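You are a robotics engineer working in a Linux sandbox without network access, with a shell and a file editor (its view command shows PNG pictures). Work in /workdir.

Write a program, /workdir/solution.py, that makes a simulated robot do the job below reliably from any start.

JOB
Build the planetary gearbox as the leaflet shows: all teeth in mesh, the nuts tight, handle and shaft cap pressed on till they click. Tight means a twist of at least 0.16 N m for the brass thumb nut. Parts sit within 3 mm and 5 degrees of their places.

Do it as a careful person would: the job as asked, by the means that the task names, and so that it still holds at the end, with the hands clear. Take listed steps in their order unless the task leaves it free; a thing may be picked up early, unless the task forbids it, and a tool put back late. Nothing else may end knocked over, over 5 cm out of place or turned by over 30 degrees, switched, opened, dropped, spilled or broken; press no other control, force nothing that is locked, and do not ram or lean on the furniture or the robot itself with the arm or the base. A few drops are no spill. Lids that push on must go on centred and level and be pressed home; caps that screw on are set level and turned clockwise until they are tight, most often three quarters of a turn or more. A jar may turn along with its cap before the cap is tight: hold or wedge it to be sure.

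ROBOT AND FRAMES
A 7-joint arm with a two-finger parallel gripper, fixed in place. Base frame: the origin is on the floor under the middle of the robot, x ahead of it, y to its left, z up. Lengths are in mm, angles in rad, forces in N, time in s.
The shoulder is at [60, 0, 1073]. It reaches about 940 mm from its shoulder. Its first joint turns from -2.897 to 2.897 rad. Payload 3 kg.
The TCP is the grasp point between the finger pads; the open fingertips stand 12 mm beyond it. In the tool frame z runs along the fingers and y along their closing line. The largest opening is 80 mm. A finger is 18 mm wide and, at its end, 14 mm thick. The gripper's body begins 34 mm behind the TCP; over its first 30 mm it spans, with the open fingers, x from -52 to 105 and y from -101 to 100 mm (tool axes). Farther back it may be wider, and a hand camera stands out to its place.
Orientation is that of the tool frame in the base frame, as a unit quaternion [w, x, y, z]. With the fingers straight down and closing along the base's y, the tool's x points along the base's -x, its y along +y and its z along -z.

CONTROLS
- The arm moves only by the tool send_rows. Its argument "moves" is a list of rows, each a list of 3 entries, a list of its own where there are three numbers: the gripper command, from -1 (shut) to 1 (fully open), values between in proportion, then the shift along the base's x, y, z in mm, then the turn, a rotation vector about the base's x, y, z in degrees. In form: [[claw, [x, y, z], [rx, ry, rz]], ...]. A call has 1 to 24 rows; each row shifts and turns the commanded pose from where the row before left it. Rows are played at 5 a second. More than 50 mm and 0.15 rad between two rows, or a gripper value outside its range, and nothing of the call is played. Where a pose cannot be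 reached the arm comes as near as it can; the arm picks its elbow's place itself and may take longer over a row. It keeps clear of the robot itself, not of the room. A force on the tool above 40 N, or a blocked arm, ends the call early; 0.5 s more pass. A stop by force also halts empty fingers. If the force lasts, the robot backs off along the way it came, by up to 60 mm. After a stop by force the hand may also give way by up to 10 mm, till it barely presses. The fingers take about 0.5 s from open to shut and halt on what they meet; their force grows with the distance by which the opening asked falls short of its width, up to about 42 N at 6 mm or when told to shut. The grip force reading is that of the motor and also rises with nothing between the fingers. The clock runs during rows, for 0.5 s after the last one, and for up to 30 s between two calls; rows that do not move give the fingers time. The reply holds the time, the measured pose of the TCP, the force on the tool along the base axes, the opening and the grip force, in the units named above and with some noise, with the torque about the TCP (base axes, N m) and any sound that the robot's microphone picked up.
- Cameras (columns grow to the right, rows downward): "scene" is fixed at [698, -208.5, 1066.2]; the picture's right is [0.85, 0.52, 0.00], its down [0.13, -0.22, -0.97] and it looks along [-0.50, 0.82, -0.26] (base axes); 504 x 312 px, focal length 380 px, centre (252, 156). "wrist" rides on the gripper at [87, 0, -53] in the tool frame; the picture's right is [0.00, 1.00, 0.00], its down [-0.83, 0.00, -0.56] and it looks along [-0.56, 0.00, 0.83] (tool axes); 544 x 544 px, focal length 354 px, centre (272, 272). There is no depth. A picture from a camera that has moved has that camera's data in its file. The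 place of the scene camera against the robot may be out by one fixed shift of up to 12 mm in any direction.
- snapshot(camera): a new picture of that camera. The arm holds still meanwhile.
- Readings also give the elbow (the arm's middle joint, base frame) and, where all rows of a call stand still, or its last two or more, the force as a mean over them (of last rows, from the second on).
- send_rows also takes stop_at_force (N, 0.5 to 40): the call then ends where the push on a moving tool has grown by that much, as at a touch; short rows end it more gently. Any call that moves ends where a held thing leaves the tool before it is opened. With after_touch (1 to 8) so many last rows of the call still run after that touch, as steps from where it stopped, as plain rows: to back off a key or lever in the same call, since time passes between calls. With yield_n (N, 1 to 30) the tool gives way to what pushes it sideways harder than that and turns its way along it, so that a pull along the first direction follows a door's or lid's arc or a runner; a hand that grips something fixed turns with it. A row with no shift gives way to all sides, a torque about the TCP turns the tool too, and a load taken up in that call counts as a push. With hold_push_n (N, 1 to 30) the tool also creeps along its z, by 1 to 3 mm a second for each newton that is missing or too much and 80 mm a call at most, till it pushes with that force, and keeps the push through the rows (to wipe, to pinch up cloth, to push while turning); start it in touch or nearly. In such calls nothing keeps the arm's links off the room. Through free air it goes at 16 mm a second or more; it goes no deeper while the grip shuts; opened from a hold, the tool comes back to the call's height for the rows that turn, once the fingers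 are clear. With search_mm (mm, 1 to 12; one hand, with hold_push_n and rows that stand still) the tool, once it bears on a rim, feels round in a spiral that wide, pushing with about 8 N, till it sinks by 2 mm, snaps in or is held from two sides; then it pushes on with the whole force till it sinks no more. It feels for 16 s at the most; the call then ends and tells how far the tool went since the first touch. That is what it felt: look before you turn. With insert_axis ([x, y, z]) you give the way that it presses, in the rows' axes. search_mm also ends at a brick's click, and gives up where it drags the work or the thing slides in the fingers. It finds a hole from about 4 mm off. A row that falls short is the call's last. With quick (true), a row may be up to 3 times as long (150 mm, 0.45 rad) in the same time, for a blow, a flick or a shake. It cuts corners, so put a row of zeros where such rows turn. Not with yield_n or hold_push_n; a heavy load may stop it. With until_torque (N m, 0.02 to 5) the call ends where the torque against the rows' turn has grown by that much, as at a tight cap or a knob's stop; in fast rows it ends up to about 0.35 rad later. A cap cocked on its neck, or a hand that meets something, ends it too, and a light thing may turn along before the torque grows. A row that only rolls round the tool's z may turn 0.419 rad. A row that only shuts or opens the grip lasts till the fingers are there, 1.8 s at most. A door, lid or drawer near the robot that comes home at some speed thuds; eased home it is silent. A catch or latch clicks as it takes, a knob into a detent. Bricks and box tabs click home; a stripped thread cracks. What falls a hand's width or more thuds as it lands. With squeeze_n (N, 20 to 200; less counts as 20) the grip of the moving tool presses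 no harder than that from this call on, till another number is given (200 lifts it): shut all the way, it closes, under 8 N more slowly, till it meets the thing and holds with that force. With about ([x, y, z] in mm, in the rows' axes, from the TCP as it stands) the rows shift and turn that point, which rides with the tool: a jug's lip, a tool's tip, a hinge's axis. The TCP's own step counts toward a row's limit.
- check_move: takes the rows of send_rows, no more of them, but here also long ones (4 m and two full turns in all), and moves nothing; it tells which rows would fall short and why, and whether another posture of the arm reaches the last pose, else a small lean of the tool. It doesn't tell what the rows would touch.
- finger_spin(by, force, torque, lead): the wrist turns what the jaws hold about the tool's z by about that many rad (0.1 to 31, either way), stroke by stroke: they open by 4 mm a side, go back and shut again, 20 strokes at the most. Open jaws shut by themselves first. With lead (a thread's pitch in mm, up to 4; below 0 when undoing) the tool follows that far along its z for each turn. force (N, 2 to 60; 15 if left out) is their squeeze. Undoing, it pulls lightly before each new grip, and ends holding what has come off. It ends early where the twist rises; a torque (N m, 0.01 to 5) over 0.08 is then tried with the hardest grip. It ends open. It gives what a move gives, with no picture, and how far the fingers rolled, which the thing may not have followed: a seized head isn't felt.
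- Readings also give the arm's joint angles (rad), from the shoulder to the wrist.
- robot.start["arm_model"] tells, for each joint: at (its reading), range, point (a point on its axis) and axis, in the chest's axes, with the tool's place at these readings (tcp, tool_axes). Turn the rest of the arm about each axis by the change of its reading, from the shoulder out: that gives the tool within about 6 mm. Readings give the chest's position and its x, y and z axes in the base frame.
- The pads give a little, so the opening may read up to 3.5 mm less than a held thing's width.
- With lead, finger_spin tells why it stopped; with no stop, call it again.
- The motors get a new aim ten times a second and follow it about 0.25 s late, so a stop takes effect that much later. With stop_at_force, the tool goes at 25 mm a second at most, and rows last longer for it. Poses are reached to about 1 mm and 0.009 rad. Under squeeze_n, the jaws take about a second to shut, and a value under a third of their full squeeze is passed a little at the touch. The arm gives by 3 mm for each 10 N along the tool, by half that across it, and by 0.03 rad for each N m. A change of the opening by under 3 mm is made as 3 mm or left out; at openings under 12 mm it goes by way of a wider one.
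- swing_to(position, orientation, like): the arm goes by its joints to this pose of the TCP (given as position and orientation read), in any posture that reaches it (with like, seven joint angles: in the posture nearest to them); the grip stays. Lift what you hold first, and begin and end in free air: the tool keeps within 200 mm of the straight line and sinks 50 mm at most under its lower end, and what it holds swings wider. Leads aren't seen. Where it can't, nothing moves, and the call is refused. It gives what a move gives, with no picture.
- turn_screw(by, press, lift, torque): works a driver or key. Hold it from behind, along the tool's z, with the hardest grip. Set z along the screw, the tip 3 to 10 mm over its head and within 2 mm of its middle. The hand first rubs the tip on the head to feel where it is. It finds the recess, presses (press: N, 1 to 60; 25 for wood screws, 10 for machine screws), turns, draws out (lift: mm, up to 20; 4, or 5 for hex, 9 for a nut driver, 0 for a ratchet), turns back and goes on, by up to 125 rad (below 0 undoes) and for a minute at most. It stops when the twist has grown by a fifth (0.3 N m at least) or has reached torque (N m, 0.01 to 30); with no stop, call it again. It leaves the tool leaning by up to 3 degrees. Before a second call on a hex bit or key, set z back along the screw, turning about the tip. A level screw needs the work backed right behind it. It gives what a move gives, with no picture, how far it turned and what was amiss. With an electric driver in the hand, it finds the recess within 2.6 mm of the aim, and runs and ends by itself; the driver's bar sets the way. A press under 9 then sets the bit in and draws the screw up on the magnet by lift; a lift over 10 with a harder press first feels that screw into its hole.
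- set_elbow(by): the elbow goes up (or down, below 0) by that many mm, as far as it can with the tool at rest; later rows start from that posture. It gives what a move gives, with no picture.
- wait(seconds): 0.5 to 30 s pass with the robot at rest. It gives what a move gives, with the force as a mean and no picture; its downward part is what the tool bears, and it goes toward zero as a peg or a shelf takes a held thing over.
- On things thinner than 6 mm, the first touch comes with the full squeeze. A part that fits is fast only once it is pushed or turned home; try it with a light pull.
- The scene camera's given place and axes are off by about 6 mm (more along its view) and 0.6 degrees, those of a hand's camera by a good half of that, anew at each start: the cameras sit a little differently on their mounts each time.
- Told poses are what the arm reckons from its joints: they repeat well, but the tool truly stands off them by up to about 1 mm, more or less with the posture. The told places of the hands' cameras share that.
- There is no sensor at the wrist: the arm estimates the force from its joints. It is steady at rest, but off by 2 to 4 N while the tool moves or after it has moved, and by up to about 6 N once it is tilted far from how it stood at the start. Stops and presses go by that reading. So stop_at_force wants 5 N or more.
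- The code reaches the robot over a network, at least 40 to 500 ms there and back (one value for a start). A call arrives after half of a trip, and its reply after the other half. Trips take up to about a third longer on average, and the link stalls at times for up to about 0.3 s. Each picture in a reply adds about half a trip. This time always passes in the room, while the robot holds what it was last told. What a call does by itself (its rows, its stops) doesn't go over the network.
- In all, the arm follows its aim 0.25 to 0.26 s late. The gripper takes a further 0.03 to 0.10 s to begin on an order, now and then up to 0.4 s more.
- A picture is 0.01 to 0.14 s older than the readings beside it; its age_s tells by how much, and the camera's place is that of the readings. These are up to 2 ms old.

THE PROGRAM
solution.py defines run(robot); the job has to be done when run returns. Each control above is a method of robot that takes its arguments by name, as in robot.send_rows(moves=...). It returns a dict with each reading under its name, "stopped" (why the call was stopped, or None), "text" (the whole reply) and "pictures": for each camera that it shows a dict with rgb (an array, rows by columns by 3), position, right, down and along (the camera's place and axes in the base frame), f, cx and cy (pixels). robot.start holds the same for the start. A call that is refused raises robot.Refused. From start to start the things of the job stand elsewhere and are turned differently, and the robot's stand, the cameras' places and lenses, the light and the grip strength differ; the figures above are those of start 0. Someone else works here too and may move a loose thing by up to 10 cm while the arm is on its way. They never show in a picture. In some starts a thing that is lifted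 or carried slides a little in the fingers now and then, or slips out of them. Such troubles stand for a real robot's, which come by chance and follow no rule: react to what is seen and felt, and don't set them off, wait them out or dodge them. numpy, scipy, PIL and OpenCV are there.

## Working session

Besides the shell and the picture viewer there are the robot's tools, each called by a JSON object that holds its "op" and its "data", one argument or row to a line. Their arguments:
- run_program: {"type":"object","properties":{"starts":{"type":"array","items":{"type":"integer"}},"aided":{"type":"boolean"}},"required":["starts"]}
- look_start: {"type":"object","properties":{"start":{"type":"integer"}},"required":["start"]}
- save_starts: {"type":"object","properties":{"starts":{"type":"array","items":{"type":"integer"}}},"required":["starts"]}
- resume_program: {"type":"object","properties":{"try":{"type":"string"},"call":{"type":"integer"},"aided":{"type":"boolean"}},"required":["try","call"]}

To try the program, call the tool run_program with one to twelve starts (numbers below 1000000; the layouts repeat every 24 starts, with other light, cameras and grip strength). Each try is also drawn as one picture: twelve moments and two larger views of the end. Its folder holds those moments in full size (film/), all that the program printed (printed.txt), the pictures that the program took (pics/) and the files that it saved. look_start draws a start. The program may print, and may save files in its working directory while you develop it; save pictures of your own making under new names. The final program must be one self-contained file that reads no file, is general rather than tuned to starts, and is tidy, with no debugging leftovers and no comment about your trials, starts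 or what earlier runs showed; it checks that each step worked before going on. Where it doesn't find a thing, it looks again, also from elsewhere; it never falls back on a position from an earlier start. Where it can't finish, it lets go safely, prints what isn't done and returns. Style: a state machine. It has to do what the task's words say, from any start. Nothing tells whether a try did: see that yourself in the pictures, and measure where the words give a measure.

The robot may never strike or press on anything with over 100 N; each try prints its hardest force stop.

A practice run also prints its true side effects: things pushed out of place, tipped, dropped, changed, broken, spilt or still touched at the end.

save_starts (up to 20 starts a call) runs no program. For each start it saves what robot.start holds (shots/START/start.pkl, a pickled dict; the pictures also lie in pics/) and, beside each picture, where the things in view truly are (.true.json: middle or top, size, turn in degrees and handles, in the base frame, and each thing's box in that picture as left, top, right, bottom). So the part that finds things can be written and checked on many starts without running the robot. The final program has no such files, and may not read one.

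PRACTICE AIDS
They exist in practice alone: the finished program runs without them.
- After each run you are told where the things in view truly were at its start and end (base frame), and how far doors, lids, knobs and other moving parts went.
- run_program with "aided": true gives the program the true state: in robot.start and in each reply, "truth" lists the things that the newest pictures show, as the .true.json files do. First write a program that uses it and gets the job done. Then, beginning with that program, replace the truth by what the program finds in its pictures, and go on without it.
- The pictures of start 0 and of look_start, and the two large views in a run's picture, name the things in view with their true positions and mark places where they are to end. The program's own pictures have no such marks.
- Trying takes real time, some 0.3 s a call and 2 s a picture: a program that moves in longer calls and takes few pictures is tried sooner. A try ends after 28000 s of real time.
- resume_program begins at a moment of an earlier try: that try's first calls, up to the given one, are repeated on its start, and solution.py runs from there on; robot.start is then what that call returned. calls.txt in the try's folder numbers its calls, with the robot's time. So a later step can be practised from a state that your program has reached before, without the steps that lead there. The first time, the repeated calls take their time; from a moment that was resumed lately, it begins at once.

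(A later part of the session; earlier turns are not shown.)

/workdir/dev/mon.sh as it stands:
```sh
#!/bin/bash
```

```bash
cd /workdir; cat dev/m4_vision.py
```

```text
# ----------------------------------------------------------------------------------------------
# Vision: pictures of the hand camera, and poses fitted to the edges in them.
# ----------------------------------------------------------------------------------------------

GAMMA, DARK = 2.2, 3.4
NOMINAL_MOUNT = shift(86.7, 0, -53.4) @ turn("y", -34.2) @ turn("z", 90)


class Camera:
    """Where a camera truly sits on the tool, and the colour that the grey table has in it."""

    def __init__(self):
        self.mount = NOMINAL_MOUNT.copy()
        self.white = np.full(3, 128.0)


class View:
    """One picture of the hand camera, with the tool's pose, opening and load at that time."""

    def __init__(self, picture, camera, gap):
        self.rgb = np.array(picture["rgb"], np.uint8)
        self.camera, self.gap = camera, gap
        self.focal = picture["f"]
        self.centre = np.array([picture["cx"], picture["cy"]]) - 0.5
        told = shift(picture["position"])
        told[:3, :3] = Rotation.from_matrix(np.c_[picture["right"], picture["down"], picture["along"]]).as_matrix()
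        self.tool = told @ inverse(NOMINAL_MOUNT)
        self.free, self.load = self._mask_fingers(), []

    @property
    def eye(self):
        return self.tool @ self.camera.mount

    def pixels(self, local):
        """Projects points that are given in the camera's frame."""
        return self.centre + self.focal * local[..., :2] / np.maximum(local[..., 2:], 1.0)

    def project(self, points):
        return self.pixels(apply(inverse(self.eye), points))

    def rays(self, pixels):
        flat = (np.asarray(pixels, float) - self.centre) / self.focal
        return unit(np.c_[flat, np.ones(len(flat))] @ self.eye[:3, :3].T)

    def inside(self, pixels, margin=3):
        return np.all((pixels > margin) & (pixels < np.array(self.rgb.shape[1::-1]) - 1 - margin), -1)

    def read(self, pixels, image=None):
        """Interpolates the picture, or an image of the same size, at any array of pixels."""
        image = self.rgb if image is None else image
        flat = np.asarray(pixels, np.float32).reshape(-1, 2)
        count = len(flat)
        flat = np.vstack([flat, np.zeros((1024 - count % 1024, 2), np.float32)]).reshape(-1, 1024, 2)
        values = cv2.remap(image, flat, None, cv2.INTER_LINEAR, borderMode=cv2.BORDER_REPLICATE)
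        return values.reshape((-1,) + image.shape[2:])[:count].reshape(np.shape(pixels)[:-1] + image.shape[2:])

    def contrast(self, pixels, normal):
        """How clear a step the picture has at the pixels, along the normals, from 0 to 1."""
        across, down = (self.read(pixels, image) for image in self._slopes())
        wanted = np.sum((across * normal[..., :1] + down * normal[..., 1:]) ** 2, -1)
        total = np.sum(across ** 2 + down ** 2, -1)
        return wanted ** 2 / ((total + 1e-9) * (total + 0.06 ** 2))

    def _softened(self):
        return cv2.GaussianBlur(self.rgb.astype(np.float32), (0, 0), 0.8)

    @functools.lru_cache(maxsize=4)
    def _slopes(self):
        soft = self._softened()
        scale = 0.5 * (soft + soft.mean(2, keepdims=True)) + 25
        return [cv2.Sobel(soft, cv2.CV_32F, dx, 1 - dx) / 8 / scale for dx in (1, 0)]

    @functools.lru_cache(maxsize=4)
    def light(self):
        """The picture with its values in proportion to the light."""
        return (255 * (np.arange(256, dtype=np.float32) / 255) ** GAMMA)[self.rgb]

    @functools.lru_cache(maxsize=14)
    def _colours(self):
        """Hue, saturation and brightness of each pixel, as against the table."""
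        soft = self._softened()
        red, green, blue = np.log(soft / self.camera.white.astype(np.float32) + 0.06).transpose(2, 0, 1)
        brightness = np.minimum(np.maximum(red, np.maximum(green, blue)), 0.8)
        brightness[(soft.min(2) > 225) & (self.camera.white.max() < 200)] = 1
        return np.array([np.degrees(np.arctan2(blue - green, red - green)), np.hypot(blue - green, red - green), brightness], np.float16)

    @functools.lru_cache(maxsize=40)
    def painted(self, paint):
        """How well each pixel agrees with a paint, from 0 to 255."""
        return (255 * paint(*self._colours().astype(np.float32))).astype(np.uint8)

    def fingers(self):
        return [] if self.gap is None else [(FINGER, self.tool @ place) for place in finger_places(self.gap)]

    def _mask_fingers(self):
        free = np.zeros(self.rgb.shape[:2], np.uint8)
        free[2:-2, 2:-2] = 255
        for shape, pose in self.fingers():
            for outline, z0, z1, _ in shape.prisms:
                corners = np.vstack([np.c_[outline, np.full(len(outline), z)] for z in (z0, z1)])
                cv2.fillConvexPoly(free, cv2.convexHull(self.project(apply(pose, corners)).astype(np.int32)), 0)
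        return cv2.erode(free, np.ones((5, 5), np.uint8))

    def shows(self, points):
        """Tells which points are in the picture and not behind the fingers."""
        local = apply(inverse(self.eye), points)
        return (self.read(self.pixels(local), self.free) > 127) & (local[..., 2] > 20)

    def sees(self, points, bodies):
        """Tells which points (base frame) are in the picture and not hidden by any of the bodies."""
        local = apply(inverse(self.eye), points)
        seen = self.inside(self.pixels(local)) & (local[:, 2] > 20)
        for shape, pose in bodies:
            back = inverse(pose)
            seen[seen] = ~shape.hides(apply(back, points[seen]), apply(back, self.eye[:3, 3]))
        return seen


class Outline:
    """Samples of a body's edges in one view, and the steps in the picture that lie near them."""

    STEP = 0.5

    def __init__(self, view, pose, point, tangent, reach):
        self.view, self.point, self.reach = view, point, reach
        self.start = view.project(apply(pose, point))
        along = unit(view.project(apply(pose, point + 0.1 * tangent)) - self.start)
        self.normal = along[:, ::-1] * [1, -1]
        if reach:
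            self._find_steps(along)

    @classmethod
    def of(cls, view, shape, pose, others=(), reach=5.0, most=500):
        """The outline made of those edges of a shape that the view shows."""
        sight = unit(apply(inverse(pose), view.eye[:3, 3]) - shape.point)
        first, second = np.sum(shape.first * sight, 1), np.sum(shape.second * sight, 1)
        contour = first * second <= 0
        index = np.nonzero(contour | (shape.sharp & (first > 0.15) & (second > 0.15)))[0]
        index = index[view.inside(view.project(apply(pose, shape.point[index])))]
        index = index[::1 + len(index) // (3 * most)]
        outside = shape.point[index] + 0.45 * unit(shape.first[index] + shape.second[index])
        index = index[view.sees(apply(pose, outside), [(shape, pose), *others, *view.fingers(), *view.load])]
        index = index[::1 + len(index) // most]
        outline = cls(view, pose, shape.point[index], shape.tangent[index], reach)
        outline.index, outline.contour = index, contour[index]
        return outline

    def _find_steps(self, along):
        offsets = np.arange(-self.reach - 3, self.reach + 3.01, self.STEP)
        line = self.start[:, None] + self.normal[:, None] * offsets[:, None]
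        profile = sum(self.view.read(line + along[:, None] * side, self.view.light()) for side in (-1.2, 0, 1.2)) / 3
        slope = ndimage.gaussian_filter1d(profile, 0.8 / self.STEP, axis=1, order=1, mode="nearest") / self.STEP
        middle = np.abs(offsets) < 3.1
        scale = 0.5 * (profile[:, middle].mean(1) + profile[:, middle].mean((1, 2))[:, None]) + DARK
        strength = np.linalg.norm(slope / scale[:, None], axis=2) / GAMMA
        left, here, right = strength[:, :-2], strength[:, 1:-1], strength[:, 2:]
        peak = (here > left) & (here >= right) & (np.abs(offsets[1:-1]) <= self.reach)
        exact = offsets[1:-1] + self.STEP * 0.5 * (left - right) / np.minimum(left - 2 * here + right, -1e-9)
        best = np.argsort(-here * peak, 1)[:, :5]
        self.offset = np.take_along_axis(exact * peak, best, 1)
        self.strength = np.take_along_axis(here * peak, best, 1)

    def travel(self, pose, eye=None):
        """How far each edge sample has moved along its normal at another pose."""
        eye = self.view.eye if eye is None else eye
        return np.sum((self.view.pixels(apply(inverse(eye) @ pose, self.point)) - self.start) * self.normal, 1)

    def match(self, travel, spread):
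        """Picks a step for each sample. Gives the distances to them and how far each is trusted."""
        miss = self.offset - travel[:, None]
        merit = self.strength ** 2 / (self.strength ** 2 + 0.07 ** 2) * np.exp(-0.5 * (miss / spread) ** 2)
        pick = np.argmax(merit * self.strength ** 0.5, 1)[:, None]
        return np.take_along_axis(miss, pick, 1)[:, 0], np.take_along_axis(merit, pick, 1)[:, 0]


def adjust(outlines, travels, sigma, spreads, value=None):
    """Robust least squares over a vector whose prior is zero; travels(value) moves the outlines."""
    sigma = np.asarray(sigma, float)
    value = np.zeros(len(sigma)) if value is None else value.copy()
    now = np.concatenate(travels(value))
    slopes = np.array([(np.concatenate(travels(value + 0.01 * e)) - now) / 0.01 for e in np.eye(len(sigma))]).T
    for spread in spreads:
        matches = [outline.match(travel, spread) for outline, travel in zip(outlines, travels(value))]
        miss, trust = (np.concatenate([m[i] for m in matches]) for i in range(2))
        normal = (slopes.T * trust) @ slopes + np.diag(sigma ** -2.0)
        value += np.linalg.solve(normal, slopes.T @ (trust * miss) - value / sigma ** 2)
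    return value


def fit_bodies(bodies, sigma, views, others=(), reach=5.0, most=500):
    """Fits the vector by which bodies(vector) places shapes. Gives it, and how much of each shape's edges was found."""
    value = np.zeros(len(sigma))
    for spread in (reach / 2, (reach / 2 + 0.7) / 2.5, 0.7):
        now = bodies(value)
        pairs = [(k, Outline.of(view, *now[k], [*now[:k], *now[k + 1:], *others], max(2.5, 2 * spread), most))
                 for k in range(len(now)) for view in views]

        def travels(vector):
            placed = bodies(vector)
            return [outline.travel(placed[k][1]) for k, outline in pairs]
        value = adjust([outline for _, outline in pairs], travels, sigma, spread * np.array([1.3, 1.1, 1, 0.9]), value)
    found = np.zeros((len(now), 2))
    for (k, outline), travel in zip(pairs, travels(value)):
        found[k] += outline.match(travel, 0.8)[1].sum(), len(travel)
    return value, found[:, 0] / np.maximum(found[:, 1], 25), found[:, 1]


def fit(shape, pose, views, sigma, others=(), reach=5.0, axes=np.eye(4)):
    """Refines one pose, with sigma given in the axes named. Gives it with the share of its edges that was found."""
    def placed(step):
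        return moved(pose, np.r_[axes[:3, :3] @ step[:3], axes[:3, :3] @ step[3:]])
    step, shares, _ = fit_bodies(lambda vector: [(shape, placed(vector))], sigma, views, others, reach)
    return placed(step), float(shares[0])


def scan(shape, poses, shifts, views, others=(), most=120):
    """Scores each of the poses under each of the shifts by the contrast along its edges."""
    scores = np.zeros((len(poses), len(shifts)))
    for score, pose in zip(scores, poses):
        count = 0
        for view in views:
            outline = Outline.of(view, shape, pose, others, 0, most)
            pixels = view.project(apply(pose, outline.point) + shifts[:, None])
            score += (view.contrast(pixels, outline.normal) * view.inside(pixels)).sum(1)
            count += len(outline.point)
        score /= max(count, 20)
    return scores


def grid(reach, step):
    """Level shifts on a square grid, within a circle."""
    line = np.arange(-np.ceil(reach / step), np.ceil(reach / step) + 1) * step
    shifts = np.array([(x, y, 0) for x in line for y in line])
    return shifts[np.linalg.norm(shifts, axis=1) <= reach + step / 2]


def best_of(shape, poses, shifts, views, others=()):
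    scores = scan(shape, poses, shifts, views, others)
    i, k = np.unravel_index(np.argmax(scores), scores.shape)
    return shift(shifts[k]) @ poses[i], float(scores[i, k])


def sight_fingers(camera, views):
    """Finds roughly where the camera sits from where the fingers show in the views."""
    best = np.zeros(3)
    for reach, step in ((13, 1.0), (1, 0.25)):
        line = np.arange(-reach, reach + 0.01, step)
        shifts = best + np.array(list(itertools.product(line, line, line)))
        scores = -0.002 * np.sum(shifts ** 2, 1)
        for view in views:
            point, tangent = (values[::2] for values in finger_edges(view.gap))
            pixels = view.pixels(apply(inverse(NOMINAL_MOUNT), point - shifts[:, None]))
            normal = Outline(view, view.tool, point, tangent, 0).normal
            scores += view.contrast(pixels, normal).sum(1) / len(views)
        best = shifts[np.argmax(scores)]
    camera.mount = shift(best) @ NOMINAL_MOUNT


def calibrate(camera, views, foot):
    """Fits the camera's mount to the fingers and to the foot seen from several sides. Gives the foot's pose."""
    sigma = [5, 5, 1, 0.1, 0.1, 3] + [5, 5, 5, 0.5, 0.5, 0.5]
    start, value = foot, np.r_[np.zeros(6), difference(camera.mount, NOMINAL_MOUNT)]
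    for spread in (4, 3, 2, 1.5, 1, 0.7, 0.7):
        bodies = [Outline.of(view, FOOT, foot, (), max(3, 2 * spread)) for view in views]
        fingers = [Outline(view, view.tool, *finger_edges(view.gap), 3) for view in views]

        def travels(v):
            mount = moved(NOMINAL_MOUNT, v[6:])
            return ([o.travel(moved(start, v[:6]), o.view.tool @ mount) for o in bodies]
                    + [o.travel(o.view.tool, o.view.tool @ mount) for o in fingers])
        value = adjust(bodies + fingers, travels, sigma, [spread] * 4, value)
        foot, camera.mount = moved(start, value[:6]), moved(NOMINAL_MOUNT, value[6:])
    return foot
```

```bash
cd /workdir; cat dev/m4b_search.py dev/m4c_clutter.py; cat dev/devhead.py dev/build.py dev/lg.py dev/rv.py dev/ck.py dev/x7.py dev/mon.sh; nproc; free -g
```

```text
# ----------------------------------------------------------------------------------------------
# Search: colour proposes places, a swarm of poses closes in on each, and the edges decide.
# ----------------------------------------------------------------------------------------------

def plan_view(paint, views, centre, radius, height, step=2.0):
    """A level grid of points round a centre, and how much of a paint the views show on each."""
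    line = np.arange(-radius, radius + 1, step)
    ground = np.dstack([*np.meshgrid(centre[0] + line, centre[1] + line), np.full((len(line),) * 2, height)])
    total, weight = np.zeros(ground.shape[:2]), np.full(ground.shape[:2], 1e-14)
    for view in views:
        local = apply(inverse(view.eye), ground)
        pixels = view.pixels(local)
        trust = view.read(pixels, view.free) * (local[..., 2] > 20) / np.sum(local ** 2, 2) ** 2
        total += view.read(pixels, view.painted(paint)) / 255 * trust
        weight += trust
    return ground, total / weight


def propose(kind, views, centre, radius, heights):
    """Points near a centre, at any of the heights, where a part's paint gathers; the likeliest first."""
    grounds, covers = zip(*(plan_view(kind.paint, views, centre, radius, height) for height in heights))
    responses = np.array([cv2.filter2D(cover, -1, kind.template) for cover in covers])
    best, layer = responses.max(0), responses.argmax(0)
    peaks = np.argwhere((best == ndimage.maximum_filter(best, int(kind.shape.radius / 2) * 2 + 1)) & (best > 0.05))
    return [grounds[layer[peak]][peak] for peak in sorted(map(tuple, peaks), key=lambda peak: -best[peak])]


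def colour_score(kind, poses, views):
    """For each pose: the paint on the part's faces less the paint just outside its contour."""
    rotation, origin = poses[:, :3, :3].astype(np.float32), poses[:, None, :3, 3].astype(np.float32)
    sums = np.zeros((4, len(poses)))
    for view in views:
        back = inverse(view.eye).astype(np.float32)
        turned, offset = (back[:3, :3] @ rotation).transpose(0, 2, 1), origin @ back[:3, :3].T + back[:3, 3]
        eye = -offset @ turned.transpose(0, 2, 1)
        sight = unit(eye - kind.shape.middle).astype(np.float32)[:, 0]
        facing = np.maximum(sight @ kind.outward.T, 0)
        contour = (sight @ kind.first.T) * (sight @ kind.second.T) < 0.02
        outside = kind.first + kind.second
        outside = unit(outside - (sight @ outside.T)[..., None] * sight[:, None])
        for row, points, weight in ((0, kind.skin, facing), (2, kind.rim + 2.2 * outside, contour)):
            pixels = view.pixels(points.astype(np.float32) @ turned + offset)
            weight = weight * (view.read(pixels, view.free) > 127)
            sums[row] += np.sum(view.read(pixels, view.painted(kind.paint)) * weight, 1) / 255
            sums[row + 1] += np.sum(weight, 1)
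    return sums[0] / (sums[1] + 3) - sums[2] / (sums[3] + 3)


def scatter(poses, middle, distance, angles, chance):
    """The poses, each shifted and turned about the part's middle at random."""
    count = len(poses)
    spin = Rotation.from_rotvec(chance.normal(size=(count, 3)) * angles, degrees=True)
    result = poses.copy()
    result[:, :3, :3] = spin.as_matrix() @ poses[:, :3, :3]
    result[:, :3, 3] += (poses[:, :3, :3] - result[:, :3, :3]) @ middle + chance.normal(size=(count, 3)) * distance
    return result


def swarm(kind, views, point, low, high):
    """The pose near a point, tilted from low to high, that best explains the part's paint, and its score."""
    chance, shape = np.random.default_rng(0), kind.shape
    count = 600 if kind.period or high > low else 200
    angles = np.c_[chance.uniform(0, 360, count), chance.uniform(low, high, count), chance.uniform(0, 360, count)]
    poses = np.tile(np.eye(4), (count, 1, 1))
    poses[:, :3, :3] = Rotation.from_euler("ZYZ", angles, degrees=True).as_matrix()
    poses[:, :3, 3] = point - poses[:, :3, :3] @ shape.middle + chance.normal(size=(count, 3)) * (3 + shape.radius / 20)
    for size, kept in ((4, 24), (3, 20), (2.2, 14), (1.6, 10), (1.2, 6), (0.8, 4), (0.5, 3)):
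        best = poses[np.argsort(-colour_score(kind, poses, views))[:kept]]
        angles = np.degrees(size / shape.reach) * np.array([high > low, high > low, 1])
        poses = np.vstack([best, scatter(np.repeat(best, 160 // kept, 0), shape.middle, size * 0.7, angles, chance)])
    scores = colour_score(kind, poses, views)
    return float(scores.max()), poses[np.argmax(scores)]


def nearest_views(views, point, count=3):
    """The views that show a point best."""
    views = [view for view in views if view.shows(point)]
    return sorted(views, key=lambda v: np.linalg.norm(v.eye[:3, 3] - point) * (1 + np.sum((v.project(point) / v.centre - 1) ** 4)))[:count]


def lowest(shape, pose):
    return float(apply(pose, shape.point[shape.sharp])[:, 2].min())


def sharpen(kind, pose, views, others, free):
    """Brings a rough pose onto the edges: first its place and turn, then all that is free."""
    shape = kind.shape
    shifts = (grid(2.4, 1.2)[:, None] + np.outer([-4, -2, 0, 2, 4], UP)).reshape(-1, 3)
    angles = {30: range(0, 30, 5), 60: range(0, 60, 5)}.get(kind.period, range(0, 120, 2) if shape is RING else [0])
    if len(angles) > 1:
        pose, _ = best_of(shape, [pose @ turn("z", a) for a in angles], shifts[::3], views[:2], others)
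    pose, _ = best_of(shape, [pose], shifts, views, others)
    tilt = 6 if free else 0.3
    return fit(shape, pose, views, [2, 2, 2, tilt, tilt, 6], others, 3.5)


def tidied(kind, pose):
    """The same part's pose with the needless freedom taken out: right way up, and its y axis level if it is round."""
    if kind.reversible and tilt_of(pose) > 90:
        pose = pose @ shift(2 * kind.shape.middle) @ turn("x", 180)
    if not kind.period and tilt_of(pose) > 1:
        pose = pose @ turn("z", bearing_of(pose[2, :2]))
    return pose


def recognise(kind, views, point, others, tumbled=False):
    """The best pose of a part near a point, and the share of its edges that the views show there."""
    attitudes = [(0, 0), (3, 28)]
    if kind.period <= 60:
        attitudes += [(90, 90)] + [(180, 180)] * (tumbled and not kind.reversible) + [(25, 90), (90, 170)] * tumbled
    elif tumbled:
        attitudes += [(25, 60)]
    best = 0.0, None, 0.0
    for low, high in attitudes:
        colour, pose = swarm(kind, views, point, low, high)
        if colour > 0.22:
            pose, share = sharpen(kind, pose, views, others, high > low)
            merit = share - 0.05 * (high > low) - 0.02 * (low > 0)
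            if merit > best[0] and colour_score(kind, pose[None], views)[0] > 0.15:
                best = merit, tidied(kind, pose), share
        if best[0] > 0.66 and not tumbled and kind.shape is not HANDLE or colour < 0.15 and not tumbled:
            break
    return best[1], best[2]


def hollowness(view, pose, height):
    """How much darker a part's end face is in its middle than near its rim."""
    middle, rim = (view.read(view.project(apply(pose, [polar(r, a, height) for r in radii for a in range(0, 360, 30)])))
                   for radii in ((0.8, 1.8), (5.2, 6.0)))
    return float(np.log((np.median(rim.mean(1)) + 5) / (np.median(middle.mean(1)) + 5)))


# ----------------------------------------------------------------------------------------------
# The surroundings: the leaflet and the cloth to keep clear of, the boards to put things down on.
# ----------------------------------------------------------------------------------------------

TABLE, BOARD = 740.0, 8.0


def stereo_points(views):
    """Points of anything with a pattern, from features that two views share."""
    sift, points = cv2.SIFT_create(900, contrastThreshold=0.015), [np.zeros((0, 3))]
    features = [sift.detectAndCompute(view.rgb.mean(2).astype(np.uint8), view.free) for view in views]
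    for (a, (spots_a, marks_a)), (b, (spots_b, marks_b)) in itertools.combinations(zip(views, features), 2):
        base = b.eye[:3, 3] - a.eye[:3, 3]
        if len(spots_a) < 2 or len(spots_b) < 2 or not 50 < np.linalg.norm(base) < 330:
            continue
        pairs = [m for m, n in cv2.BFMatcher().knnMatch(marks_a, marks_b, k=2) if m.distance < 0.8 * n.distance]
        if pairs:
            ray_a = a.rays([spots_a[m.queryIdx].pt for m in pairs])
            ray_b = b.rays([spots_b[m.trainIdx].pt for m in pairs])
            normal = np.cross(ray_a, ray_b)
            length = np.sum(np.cross(base, ray_b) * normal, 1) / (np.sum(normal ** 2, 1) + 1e-12)
            good = (np.abs(unit(normal) @ base) < 2) & (length > 80) & (length < 800)
            points.append(a.eye[:3, 3] + ray_a[good] * length[good, None])
    return np.vstack(points)


def leaflet_points(views, table):
    """Points on the steep printed sheet that stands on the table, if the views show one."""
    points = stereo_points(views)
    points = points[points[:, 2] > table + 15]
    chance, best = np.random.default_rng(0), points[:0]
    for _ in range(1500 if len(points) > 15 else 0):
        a, b, c = points[chance.choice(len(points), 3, replace=False)]
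        normal = np.cross(b - a, c - a)
        near = points[np.abs((points - a) @ unit(normal)) < 4]
        if np.linalg.norm(normal) > 1000 and 0.2 < abs(unit(normal)[2]) < 0.75 and len(near) > len(best):
            best = near
    if len(best) < 15:
        return points[:0]
    middle = best.mean(0)
    normal = np.linalg.svd(best - middle, full_matrices=False)[2][2]
    along = unit(np.cross(UP, normal))
    upward = np.cross(normal, along)
    left, right = np.percentile((best - middle) @ along, [1, 99])
    spare = max(50, 420 - (right - left))
    across, up = np.meshgrid(np.arange(left - spare, right + spare, 8), np.arange(0, 310, 8))
    bottom = middle + upward * (table - middle[2]) / upward[2]
    return bottom + across.reshape(-1, 1) * along + up.reshape(-1, 1) * upward


def patches(cover, smallest):
    """The connected patches of a plan view that have at least so many cells."""
    labels, count = ndimage.label(ndimage.binary_opening(cover > 0.5, iterations=2))
    return [labels == k for k in range(1, count + 1) if np.sum(labels == k) >= smallest]


class Surroundings:
    """What the survey shows of the table besides the parts."""

    def __init__(self, views, foot):
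        self.table = foot[2, 3]
        self.leaflet = leaflet_points(views, self.table)
        ground, cover = plan_view(CLOTH, views, foot[:3, 3], 660, self.table + 10, 4)
        heaps = [np.zeros((0, 3))]
        for patch in patches(cover, 420):
            height = np.minimum(25 + 8 * ndimage.distance_transform_edt(ndimage.binary_closing(patch, iterations=3)), 115)
            heaps.append((ground + height[..., None] * UP)[patch][::3])
        self.cloth = np.vstack(heaps)
        ground, cover = plan_view(wood, views, foot[:3, 3], 660, self.table + BOARD, 4)
        boards, room = np.zeros(cover.shape, np.uint8), np.zeros(cover.shape)
        for patch in patches(cover, 1200):
            corners = cv2.boxPoints(cv2.minAreaRect(np.argwhere(patch)[:, ::-1].astype(np.int32)))
            cv2.fillConvexPoly(boards, np.round(corners).astype(np.int32), 1)
            room += 4 * ndimage.distance_transform_edt(patch)
        self.boards = ground[::2, ::2][boards[::2, ::2] > 0] - 2.5 * UP
        self.spots, self.room = ground[::3, ::3][room[::3, ::3] > 20], room[::3, ::3][room[::3, ::3] > 20]
        self.points = np.vstack([self.leaflet, self.cloth, self.boards])

    def covers(self, point):
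        """Tells whether a point lies under the leaflet or the cloth."""
        tall = np.vstack([self.leaflet[self.leaflet[:, 2] > self.table + 10], self.cloth[self.cloth[:, 2] > self.table + 55]])
        return bool(np.any(np.linalg.norm(tall[:, :2] - point[:2], axis=1) < 9))
import pickle as _pickle
_LOG=[None]; VIEWS=[]
np.set_printoptions(precision=2,suppress=True,linewidth=200)
def note(*a):
    if _LOG[0] is None: _LOG[0]=open('log.txt','a')
    print(*a,file=_LOG[0],flush=True)
def brief(r):
    skip=('clock','position','orientation','force','ft_torque','finger_gap','gripper_force','joint angles','elbow','chest','joints allow')
    extra=[l for l in r['text'].split('\n') if not l.startswith(skip) and l.strip()]
    return 't%.1f p%s F%s T%s gap%.1f q7 %.2f %s'%(r['clock'],r['position'],r['force'],r['ft_torque'],r['finger_gap'],r['joint angles'][6],' | '.join(extra)[:600])
def keep(view):
    view.number=len(VIEWS); VIEWS.append(0)
    _pickle.dump(dict(rgb=view.rgb.astype(np.uint8),tool=view.tool,gap=view.gap,f=view.focal,centre=view.centre,mount=view.camera.mount),open('v%03d.pkl'%view.number,'wb'))
    note('VIEW',view.number)
    return view
def mark(view,tag,bodies):
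    _pickle.dump((view.number,view.camera.mount,[([k for k,v in globals().items() if v is s and k.isupper()][0],p) for s,p in bodies]),open('m%03d_%s.pkl'%(view.number,tag),'wb'))
CALLS=[0]
class _Counted:
    def __init__(s,robot): s._r=robot; s.start=robot.start; s.Refused=robot.Refused
    def __getattr__(s,name):
        f=getattr(s._r,name)
        def g(**k):
            r=f(**k); CALLS[0]+=1; return r
        return g
def _named():
    d={'S'+k:v for k,v in globals().items() if isinstance(v,Shape) and k.isupper()}; d.update({'K'+k:v for k,v in KINDS.items()}); return d
def checkpoint(job,state):
    ids={id(v):k for k,v in _named().items()}; ids[id(job.robot)]='robot'
    if job.room is not None and not getattr(job.room,'_saved',0):
        _pickle.dump(job.room.__dict__,open('room.pkl','wb')); job.room._saved=1
    if job.room is not None: ids[id(job.room)]='room'
    classes={id(v):'C'+k for k,v in globals().items() if isinstance(v,type)}
    class P(_pickle.Pickler):
        def persistent_id(s,o): return ids.get(id(o)) or (classes.get(id(o)) if isinstance(o,type) and o.__module__==Job.__module__ else None)
    reply=job.arm.reply; job.arm.reply={k:v for k,v in reply.items() if k not in('pictures','truth')}
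    try: P(open('c%04d_%s.pkl'%(CALLS[0],state.__name__),'wb')).dump(({k:v for k,v in job.__dict__.items() if not callable(v) or k=='robot'},state.__name__,len(VIEWS)))
    except Exception as e: note('no checkpoint',e)
    job.arm.reply=reply
def restore(robot,run,call,state=None):
    import glob
    names=_named(); names['robot']=robot
    room=Surroundings.__new__(Surroundings); room.__dict__=_pickle.load(open(f'/workdir/runs/{run}/room.pkl','rb')); room._saved=0; names['room']=room
    class U(_pickle.Unpickler):
        def persistent_load(s,k): return globals()[k[1:]] if k[0]=='C' else names[k]
    import os
    f=sorted(glob.glob(f'/workdir/runs/{run}/c{call:04d}_{state or "*"}.pkl'),key=os.path.getmtime)[0]
    d,name,views=U(open(f,'rb')).load()
    job=Job.__new__(Job)
    try: Job.__init__(job,type('R',(),{'start':dict(d['arm'].reply,arm_model={'point':[[60,0,0]]})})())
    except Exception as e: pass
    job.__dict__.update(d); CALLS[0]=call; VIEWS[:]=[0]*views
    return job,getattr(job,name,None)
def run(robot):
    Job(_Counted(robot)).run()
"""build.py [extra.py ...] -> /workdir/solution.py (dev build);  build.py final -> clean build"""
import glob,sys,re
final=sys.argv[1:]==['final']
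src=''.join(open(f).read() for f in sorted(glob.glob('/workdir/dev/m[0-9]*_*.py')))
if final:
    src=''.join(l for l in src.splitlines(True) if not l.rstrip().endswith('# dev'))
    src=re.sub(r'return keep\((.*)\)\n',r'return \1\n',src)
elif sys.argv[1:2]==['resume']:
    src+='\n'+open('/workdir/dev/devhead.py').read()+f'''
def run(robot):
    job,first=restore(_Counted(robot),{sys.argv[2]!r},{int(sys.argv[3])}); job.first=first
    experiment(job)
def experiment(job): job.run()
'''+''.join('\n'+open(f).read() for f in sys.argv[4:])
else:
    src+='\n'+open('/workdir/dev/devhead.py').read()+''.join('\n'+open(f).read() for f in sys.argv[1:])
compile(src,'solution.py','exec')
open('/workdir/solution.py','w').write(src); print(len(src.splitlines()),'lines')
"""lg.py RUN [from_call to_call] : compact log. Without a range: one line per part attempt."""
import sys,re
L=open(f'/workdir/runs/{sys.argv[1]}/log.txt').read().split('\n')
if len(sys.argv)==2:
    out='';last=None
    for l in L:
        if l.startswith('====='):
            w=l.split()
            if w[1]=='choose' or last is None: out+=f'\n{w[-1]:>4} t{float(w[3]):.0f} {w[2]}:'
            else: out+=' '+w[1][:5]
            last=w[1]
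        elif l.startswith('SETBACK'): out+=' <'+l[8:30]+'>'
        elif l.startswith('DROPPED'): out+=' !DROP'
        elif 'thud' in l: out+=' (thud)'
        elif 'out of reach' in l: out+=' (reach)'
    print(out)
else:
    a,b=int(sys.argv[2]),int(sys.argv[3]); on=False; full='-v' in sys.argv
    for l in L:
        if l.startswith('====='): on=a<=int(l.split()[-1])<b
        if not on or l.startswith('   miss'): continue
        if l.startswith('send_rows'):
            if not full and 'hold_push' not in l and re.search(r'q7 \S+ *(mean force.*)?$',l): continue
            l=re.sub(r"'insert_axis': \[.*?\]|'yield_n': 2, |mean force: \[.*?\]|send_rows | T\[.*?\]",'',l)
        print(re.sub(r' +',' ',re.sub(r'(\.\d\d)\d+',r'\1',l.replace('np.float64','')))[:230])
"""rv.py RUN tag... : montage of marks (e.g. 017_hover) or plain views (17)"""
exec(open('/workdir/dev/core.py').read())
def load(run,n,cam=None):
    d=pickle.load(open(f'/workdir/runs/{run}/v{n:03d}.pkl','rb'))
    if cam is None: cam=Camera(); cam.mount=d['mount']
    E=d['tool']@NOMINAL_MOUNT
    v=View(dict(rgb=d['rgb'],f=d['f'],cx=d['centre'][0]+.5,cy=d['centre'][1]+.5,position=E[:3,3],right=E[:3,0],down=E[:3,1],along=E[:3,2]),cam,d['gap']); v.number=n
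    return v
def marks(run,n):
    return [(f.split('_')[-1][:-4],)+pickle.load(open(f,'rb')) for f in sorted(glob.glob(f'/workdir/runs/{run}/m{n:03d}_*.pkl'))]
def panel(run,n,size=440,half=None,dots=True):
    v=load(run,n); ms=marks(run,n); pts=[];cols=[];centre=np.array([272,272.]);h=272
    if ms:
        _,_,mount,bodies=ms[-1]; v.camera.mount=mount; bodies=[(globals()[k],p) for k,p in bodies]
        for i,(S,P) in enumerate(bodies):
            if not dots: break
            o=Outline.of(v,S,P,bodies[:i]+bodies[i+1:],reach=3,most=260 if S.radius<30 else 500)
            if len(o.start): m,t=o.match(0*o.start[:,0],.8); pts+=list(o.start); cols+=[(0,255,0) if a>.25 else (255,0,255) for a in t]
        S,P=bodies[-1]; centre=v.project(apply(P,S.middle)); h=half or np.clip(S.radius*7+40,110,272)
        if h>=272: centre=np.array([272,272.])
    im=draw(v,np.array(pts+[[-99,-99]]),size,half=h,centre=centre,cols=cols+[(0,0,0)])
    cv2.putText(im,f'{n} '+(ms[-1][0] if ms else ''),(4,16),0,.55,(255,255,255),2); return im
if __name__=='__main__':
    run=sys.argv[1]; a=sys.argv[2:]; dots='-n' not in a; half=272 if '-w' in a else None
    ns=[int(x) for x in a if x[0]!='-']
    k=3 if len(ns) in(1,2,3,5,6,9) else 4
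    mont([panel(run,n,440 if k==3 else 330,half,dots) for n in ns],min(k,len(ns)))
"""helpers: load a checkpoint offline"""
exec(open('/workdir/dev/rv.py').read().split("if __name__")[0])
exec(open('/workdir/dev/devhead.py').read())
def note(*a):
    if VERB[0]: print(*a)
VERB=[0]
def mark(*a): pass
class _R:
    class Refused(Exception): pass
def ck(run,call,state=None):
    job,_=restore(_R(),run,call,state); return job
import time as _time
class Trial(Job):
    def choose(self):
        note("REAL",_time.time(),_time.process_time())
        b=self.box
        if b.step.kind.shape is NUT and b.steps[b.done-1].kind.shape is NUT:
            b.steps=[s for k,s in enumerate(b.steps) if k<b.done or s.kind.shape is not NUT]
        return Job.choose(self)
    def start(self):
        b=self.box
        if b.step.kind.shape is BEARING and b.step.angle==240 and not getattr(self,'tried',0):
            self.tried=1; a=90*(int(b.foot[0,3])%4)
            d=b.foot[:3,:3]@polar(1.8,b.angle+240+a); note("TEST OFFSET",a,d)
            self.arm.trim(shift(d)@shift(0,0,self.left())@self.seated_tool); self.seated_tool=shift(d)@self.seated_tool; self.misses=1
            note("AIMED",difference(self.arm.pose,self.seated_tool))
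        return Job.start(self)
    def tighten(self):
        note("REAL",_time.time())
        r=Job.tighten(self)
        note("REAL",_time.time())
        arm=self.arm
        if arm.posture(arm.pose)[3]<-60: arm.roll(arm.aim,0,-60,arm.opening)
        arm.call("wait",seconds=0.6); arm.grip(0); arm.call("wait",seconds=0.6)
        for k in range(4):
            arm.play([arm.aim@turn("z",2.5)]*3)
        arm.grip(self.width+10); arm.call("wait",seconds=0.6)
        return r
def run(robot):
    Trial(_Counted(robot)).run()
#!/bin/bash
2
               total        used        free      shared  buff/cache   available
Mem:               3           0           3           0           0           3
Swap:              0           0           0
```

```bash
cd /workdir; for k in 0 1 2 4 6 7; do echo "=== start $k"; python dev/lg.py 022_start$k; done; ps aux | grep -v grep | grep -c mon.sh; ls runs/022_start6 | grep -v pkl
```

```text
=== start 0

   0 t0 None: surve
  34 t47 collar: appro take carry align lower relea retre check
  54 t105 carrier: appro take carry align lower relea retre check
  73 t136 bearing: appro take carry align align start press retre check
 112 t201 bearing: steer <the carrier does not s>
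 122 t214 bearing: appro take carry align align start press retre check searc <it cannot be found>
 171 t294 bearing: withd repor
=== start 1

   0 t0 None: surve
  34 t57 collar: appro take carry align lower relea retre check
  53 t109 carrier: appro take carry !DROP searc <it cannot be found> (reach) (reach) (reach) withd repor
=== start 2

   0 t0 None: surve
  34 t50 collar: appro take carry align lower relea retre check
  52 t99 carrier: appro take carry align lower relea retre check
  72 t132 bearing: appro take carry align align start press retre check
 111 t198 bearing: steer <the carrier does not s>
 121 t212 bearing: appro take carry align align start press retre check
 161 t280 bearing: appro take carry align align start press retre check
 202 t360 ring: appro take carry align lower relea retre check
 219 t393 planet: appro take carry align align lower relea retre check
 240 t426 planet: appro take carry align align lower relea retre check
 260 t462 planet: appro take carry !DROP searc <it cannot be found>
 275 t486 planet: appro take carry align align lower relea retre check
 295 t519 sun: appro take carry align lower relea retre check
 314 t550 sleeve: appro take carry align lower relea retre check
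 332 t584 sleeve: appro take carry align align lower relea retre check
 355 t617 sleeve: appro take carry align lower relea retre check
 375 t650 bridge: appro take carry align lower back_ <it does not go onto it> align lower relea retre check
 400 t687 nut: appro take carry align align lower spin tight retre check
 448 t904 nut: sight
 452 t912 crank: appro take carry align lower relea retre check
 469 t941 cap: tell_
 471 t946 cap: appro take carry align align start press retre check <it does not go home>
 507 t1006 cap: press retre check
 520 t1029 handle: tell_
 525 t1043 handle: appro take carry set_d <it cannot be held in a>
 538 t1070 handle: appro take carry align align start press retre check searc <it cannot be found>
 582 t1156 handle: withd repor
=== start 4

   0 t0 None: surve
  34 t43 collar: appro take carry align lower relea retre check
  54 t94 carrier: appro take carry align lower relea retre check
  71 t121 bearing: appro take carry align align start press retre check
 108 t181 bearing: steer <the carrier does not s>
 118 t192 bearing: appro take carry align align start press retre check searc <it cannot be found>
 192 t301 bearing: appro take carry align align <its seat keeps moving> align start press retre check <it does not go home>
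 234 t379 bearing: press retre check <it does not go home>
 248 t401 bearing: press retre check <it does not go home>
 262 t424 bearing: press retre check <it does not go home>
 276 t447 bearing: press retre check <it does not go home>
 290 t469 bearing: press retre check <it does not go home>
 304 t491 bearing: press retre check <it does not go home>
 318 t514 bearing: press retre check <it does not go home>
 332 t536 bearing: press retre check <it does not go home>
 346 t559 bearing: press retre check <it does not go home>
 360 t582 bearing: press retre check <it does not go home>
 374 t604 bearing: press retre check <it does not go home> withd repor
=== start 6

   0 t0 None: surve
  34 t48 collar: appro take carry align lower relea retre check
  53 t102 carrier: appro take carry align lower relea retre check
  71 t131 bearing: appro take carry !DROP searc <it cannot be found>
  87 t163 bearing: appro take carry align align start press retre check <it does not go home>
 127 t229 bearing: press retre check <it does not go home>
 139 t247 bearing: press retre check
 151 t265 bearing: steer <the carrier does not s>
 159 t274 bearing: appro take carry align align start press retre check
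 200 t344 bearing: appro take carry align align start press retre check
 243 t420 ring: steer <the carrier does not s>
 251 t429 ring: appro take carry align lower relea retre check
 268 t460 planet: appro take carry !DROP searc <it cannot be found>
 283 t483 planet: appro take carry align align lower relea retre check
 303 t519 planet: appro take carry align align lower back_ <it does not go onto it> align <its seat keeps moving> align lower relea retre check
 351 t592 planet: appro take carry align align lower relea retre check
 373 t638 sun: appro take carry align lower relea retre check
 393 t667 sleeve: appro take carry align lower relea retre check
 411 t697 sleeve: appro take carry align lower relea retre check
 430 t727 sleeve: appro take carry align align lower relea retre check
 451 t759 bridge: appro take carry align lower relea retre check
 468 t784 nut: appro take carry align align lower spin tight retre check
 517 t922 nut: sight
 521 t928 crank: appro take carry !DROP searc <it cannot be found>
 536 t951 crank: appro take carry align lower relea retre check
 554 t977 cap: tell_
 556 t982 cap: appro take carry align align start press retre check <it does not go home>
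 592 t1040 cap: press retre check <it does not go home>
 605 t1062 cap: press retre check
 618 t1084 handle: tell_
 620 t1089 handle: appro take carry align align start press retre check <it does not go home>
 656 t1149 handle: press retre check
 669 t1172 False: inspe withd repor
=== start 7

   0 t0 None: surve
  34 t55 collar: appro take carry align lower relea retre check
  54 t109 carrier: appro take carry align lower relea retre check
  75 t147 bearing: appro take carry align align start press retre check
 113 t223 bearing: steer <the carrier does not s>
 123 t238 bearing: appro take carry align align start press retre check
 161 t311 bearing: appro take carry align align start press retre check
 205 t402 ring: appro take carry align lower relea retre check
 222 t438 planet: appro take carry align align lower relea retre check
 242 t472 planet: appro take carry align align lower relea retre check
 265 t512 planet: appro searc <it cannot be found>
 273 t528 planet: appro take carry align align <the gearbox cannot be > carry align align <the gearbox cannot be > carry align align <the gearbox cannot be > carry align align <the gearbox cannot be > carry align align <the gearbox cannot be > carry align align <the gearbox cannot be > carry align align <the gearbox cannot be > carry align align <the gearbox cannot be > carry align align <the gearbox cannot be > carry align align <the gearbox cannot be > carry align align <the gearbox cannot be > carry align align <the gearbox cannot be > carry align <the gearbox cannot be > carry align align <the gearbox cannot be > withd repor
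0
calls.txt
film
film.png
log.txt
pics
printed.txt
solution.py
```

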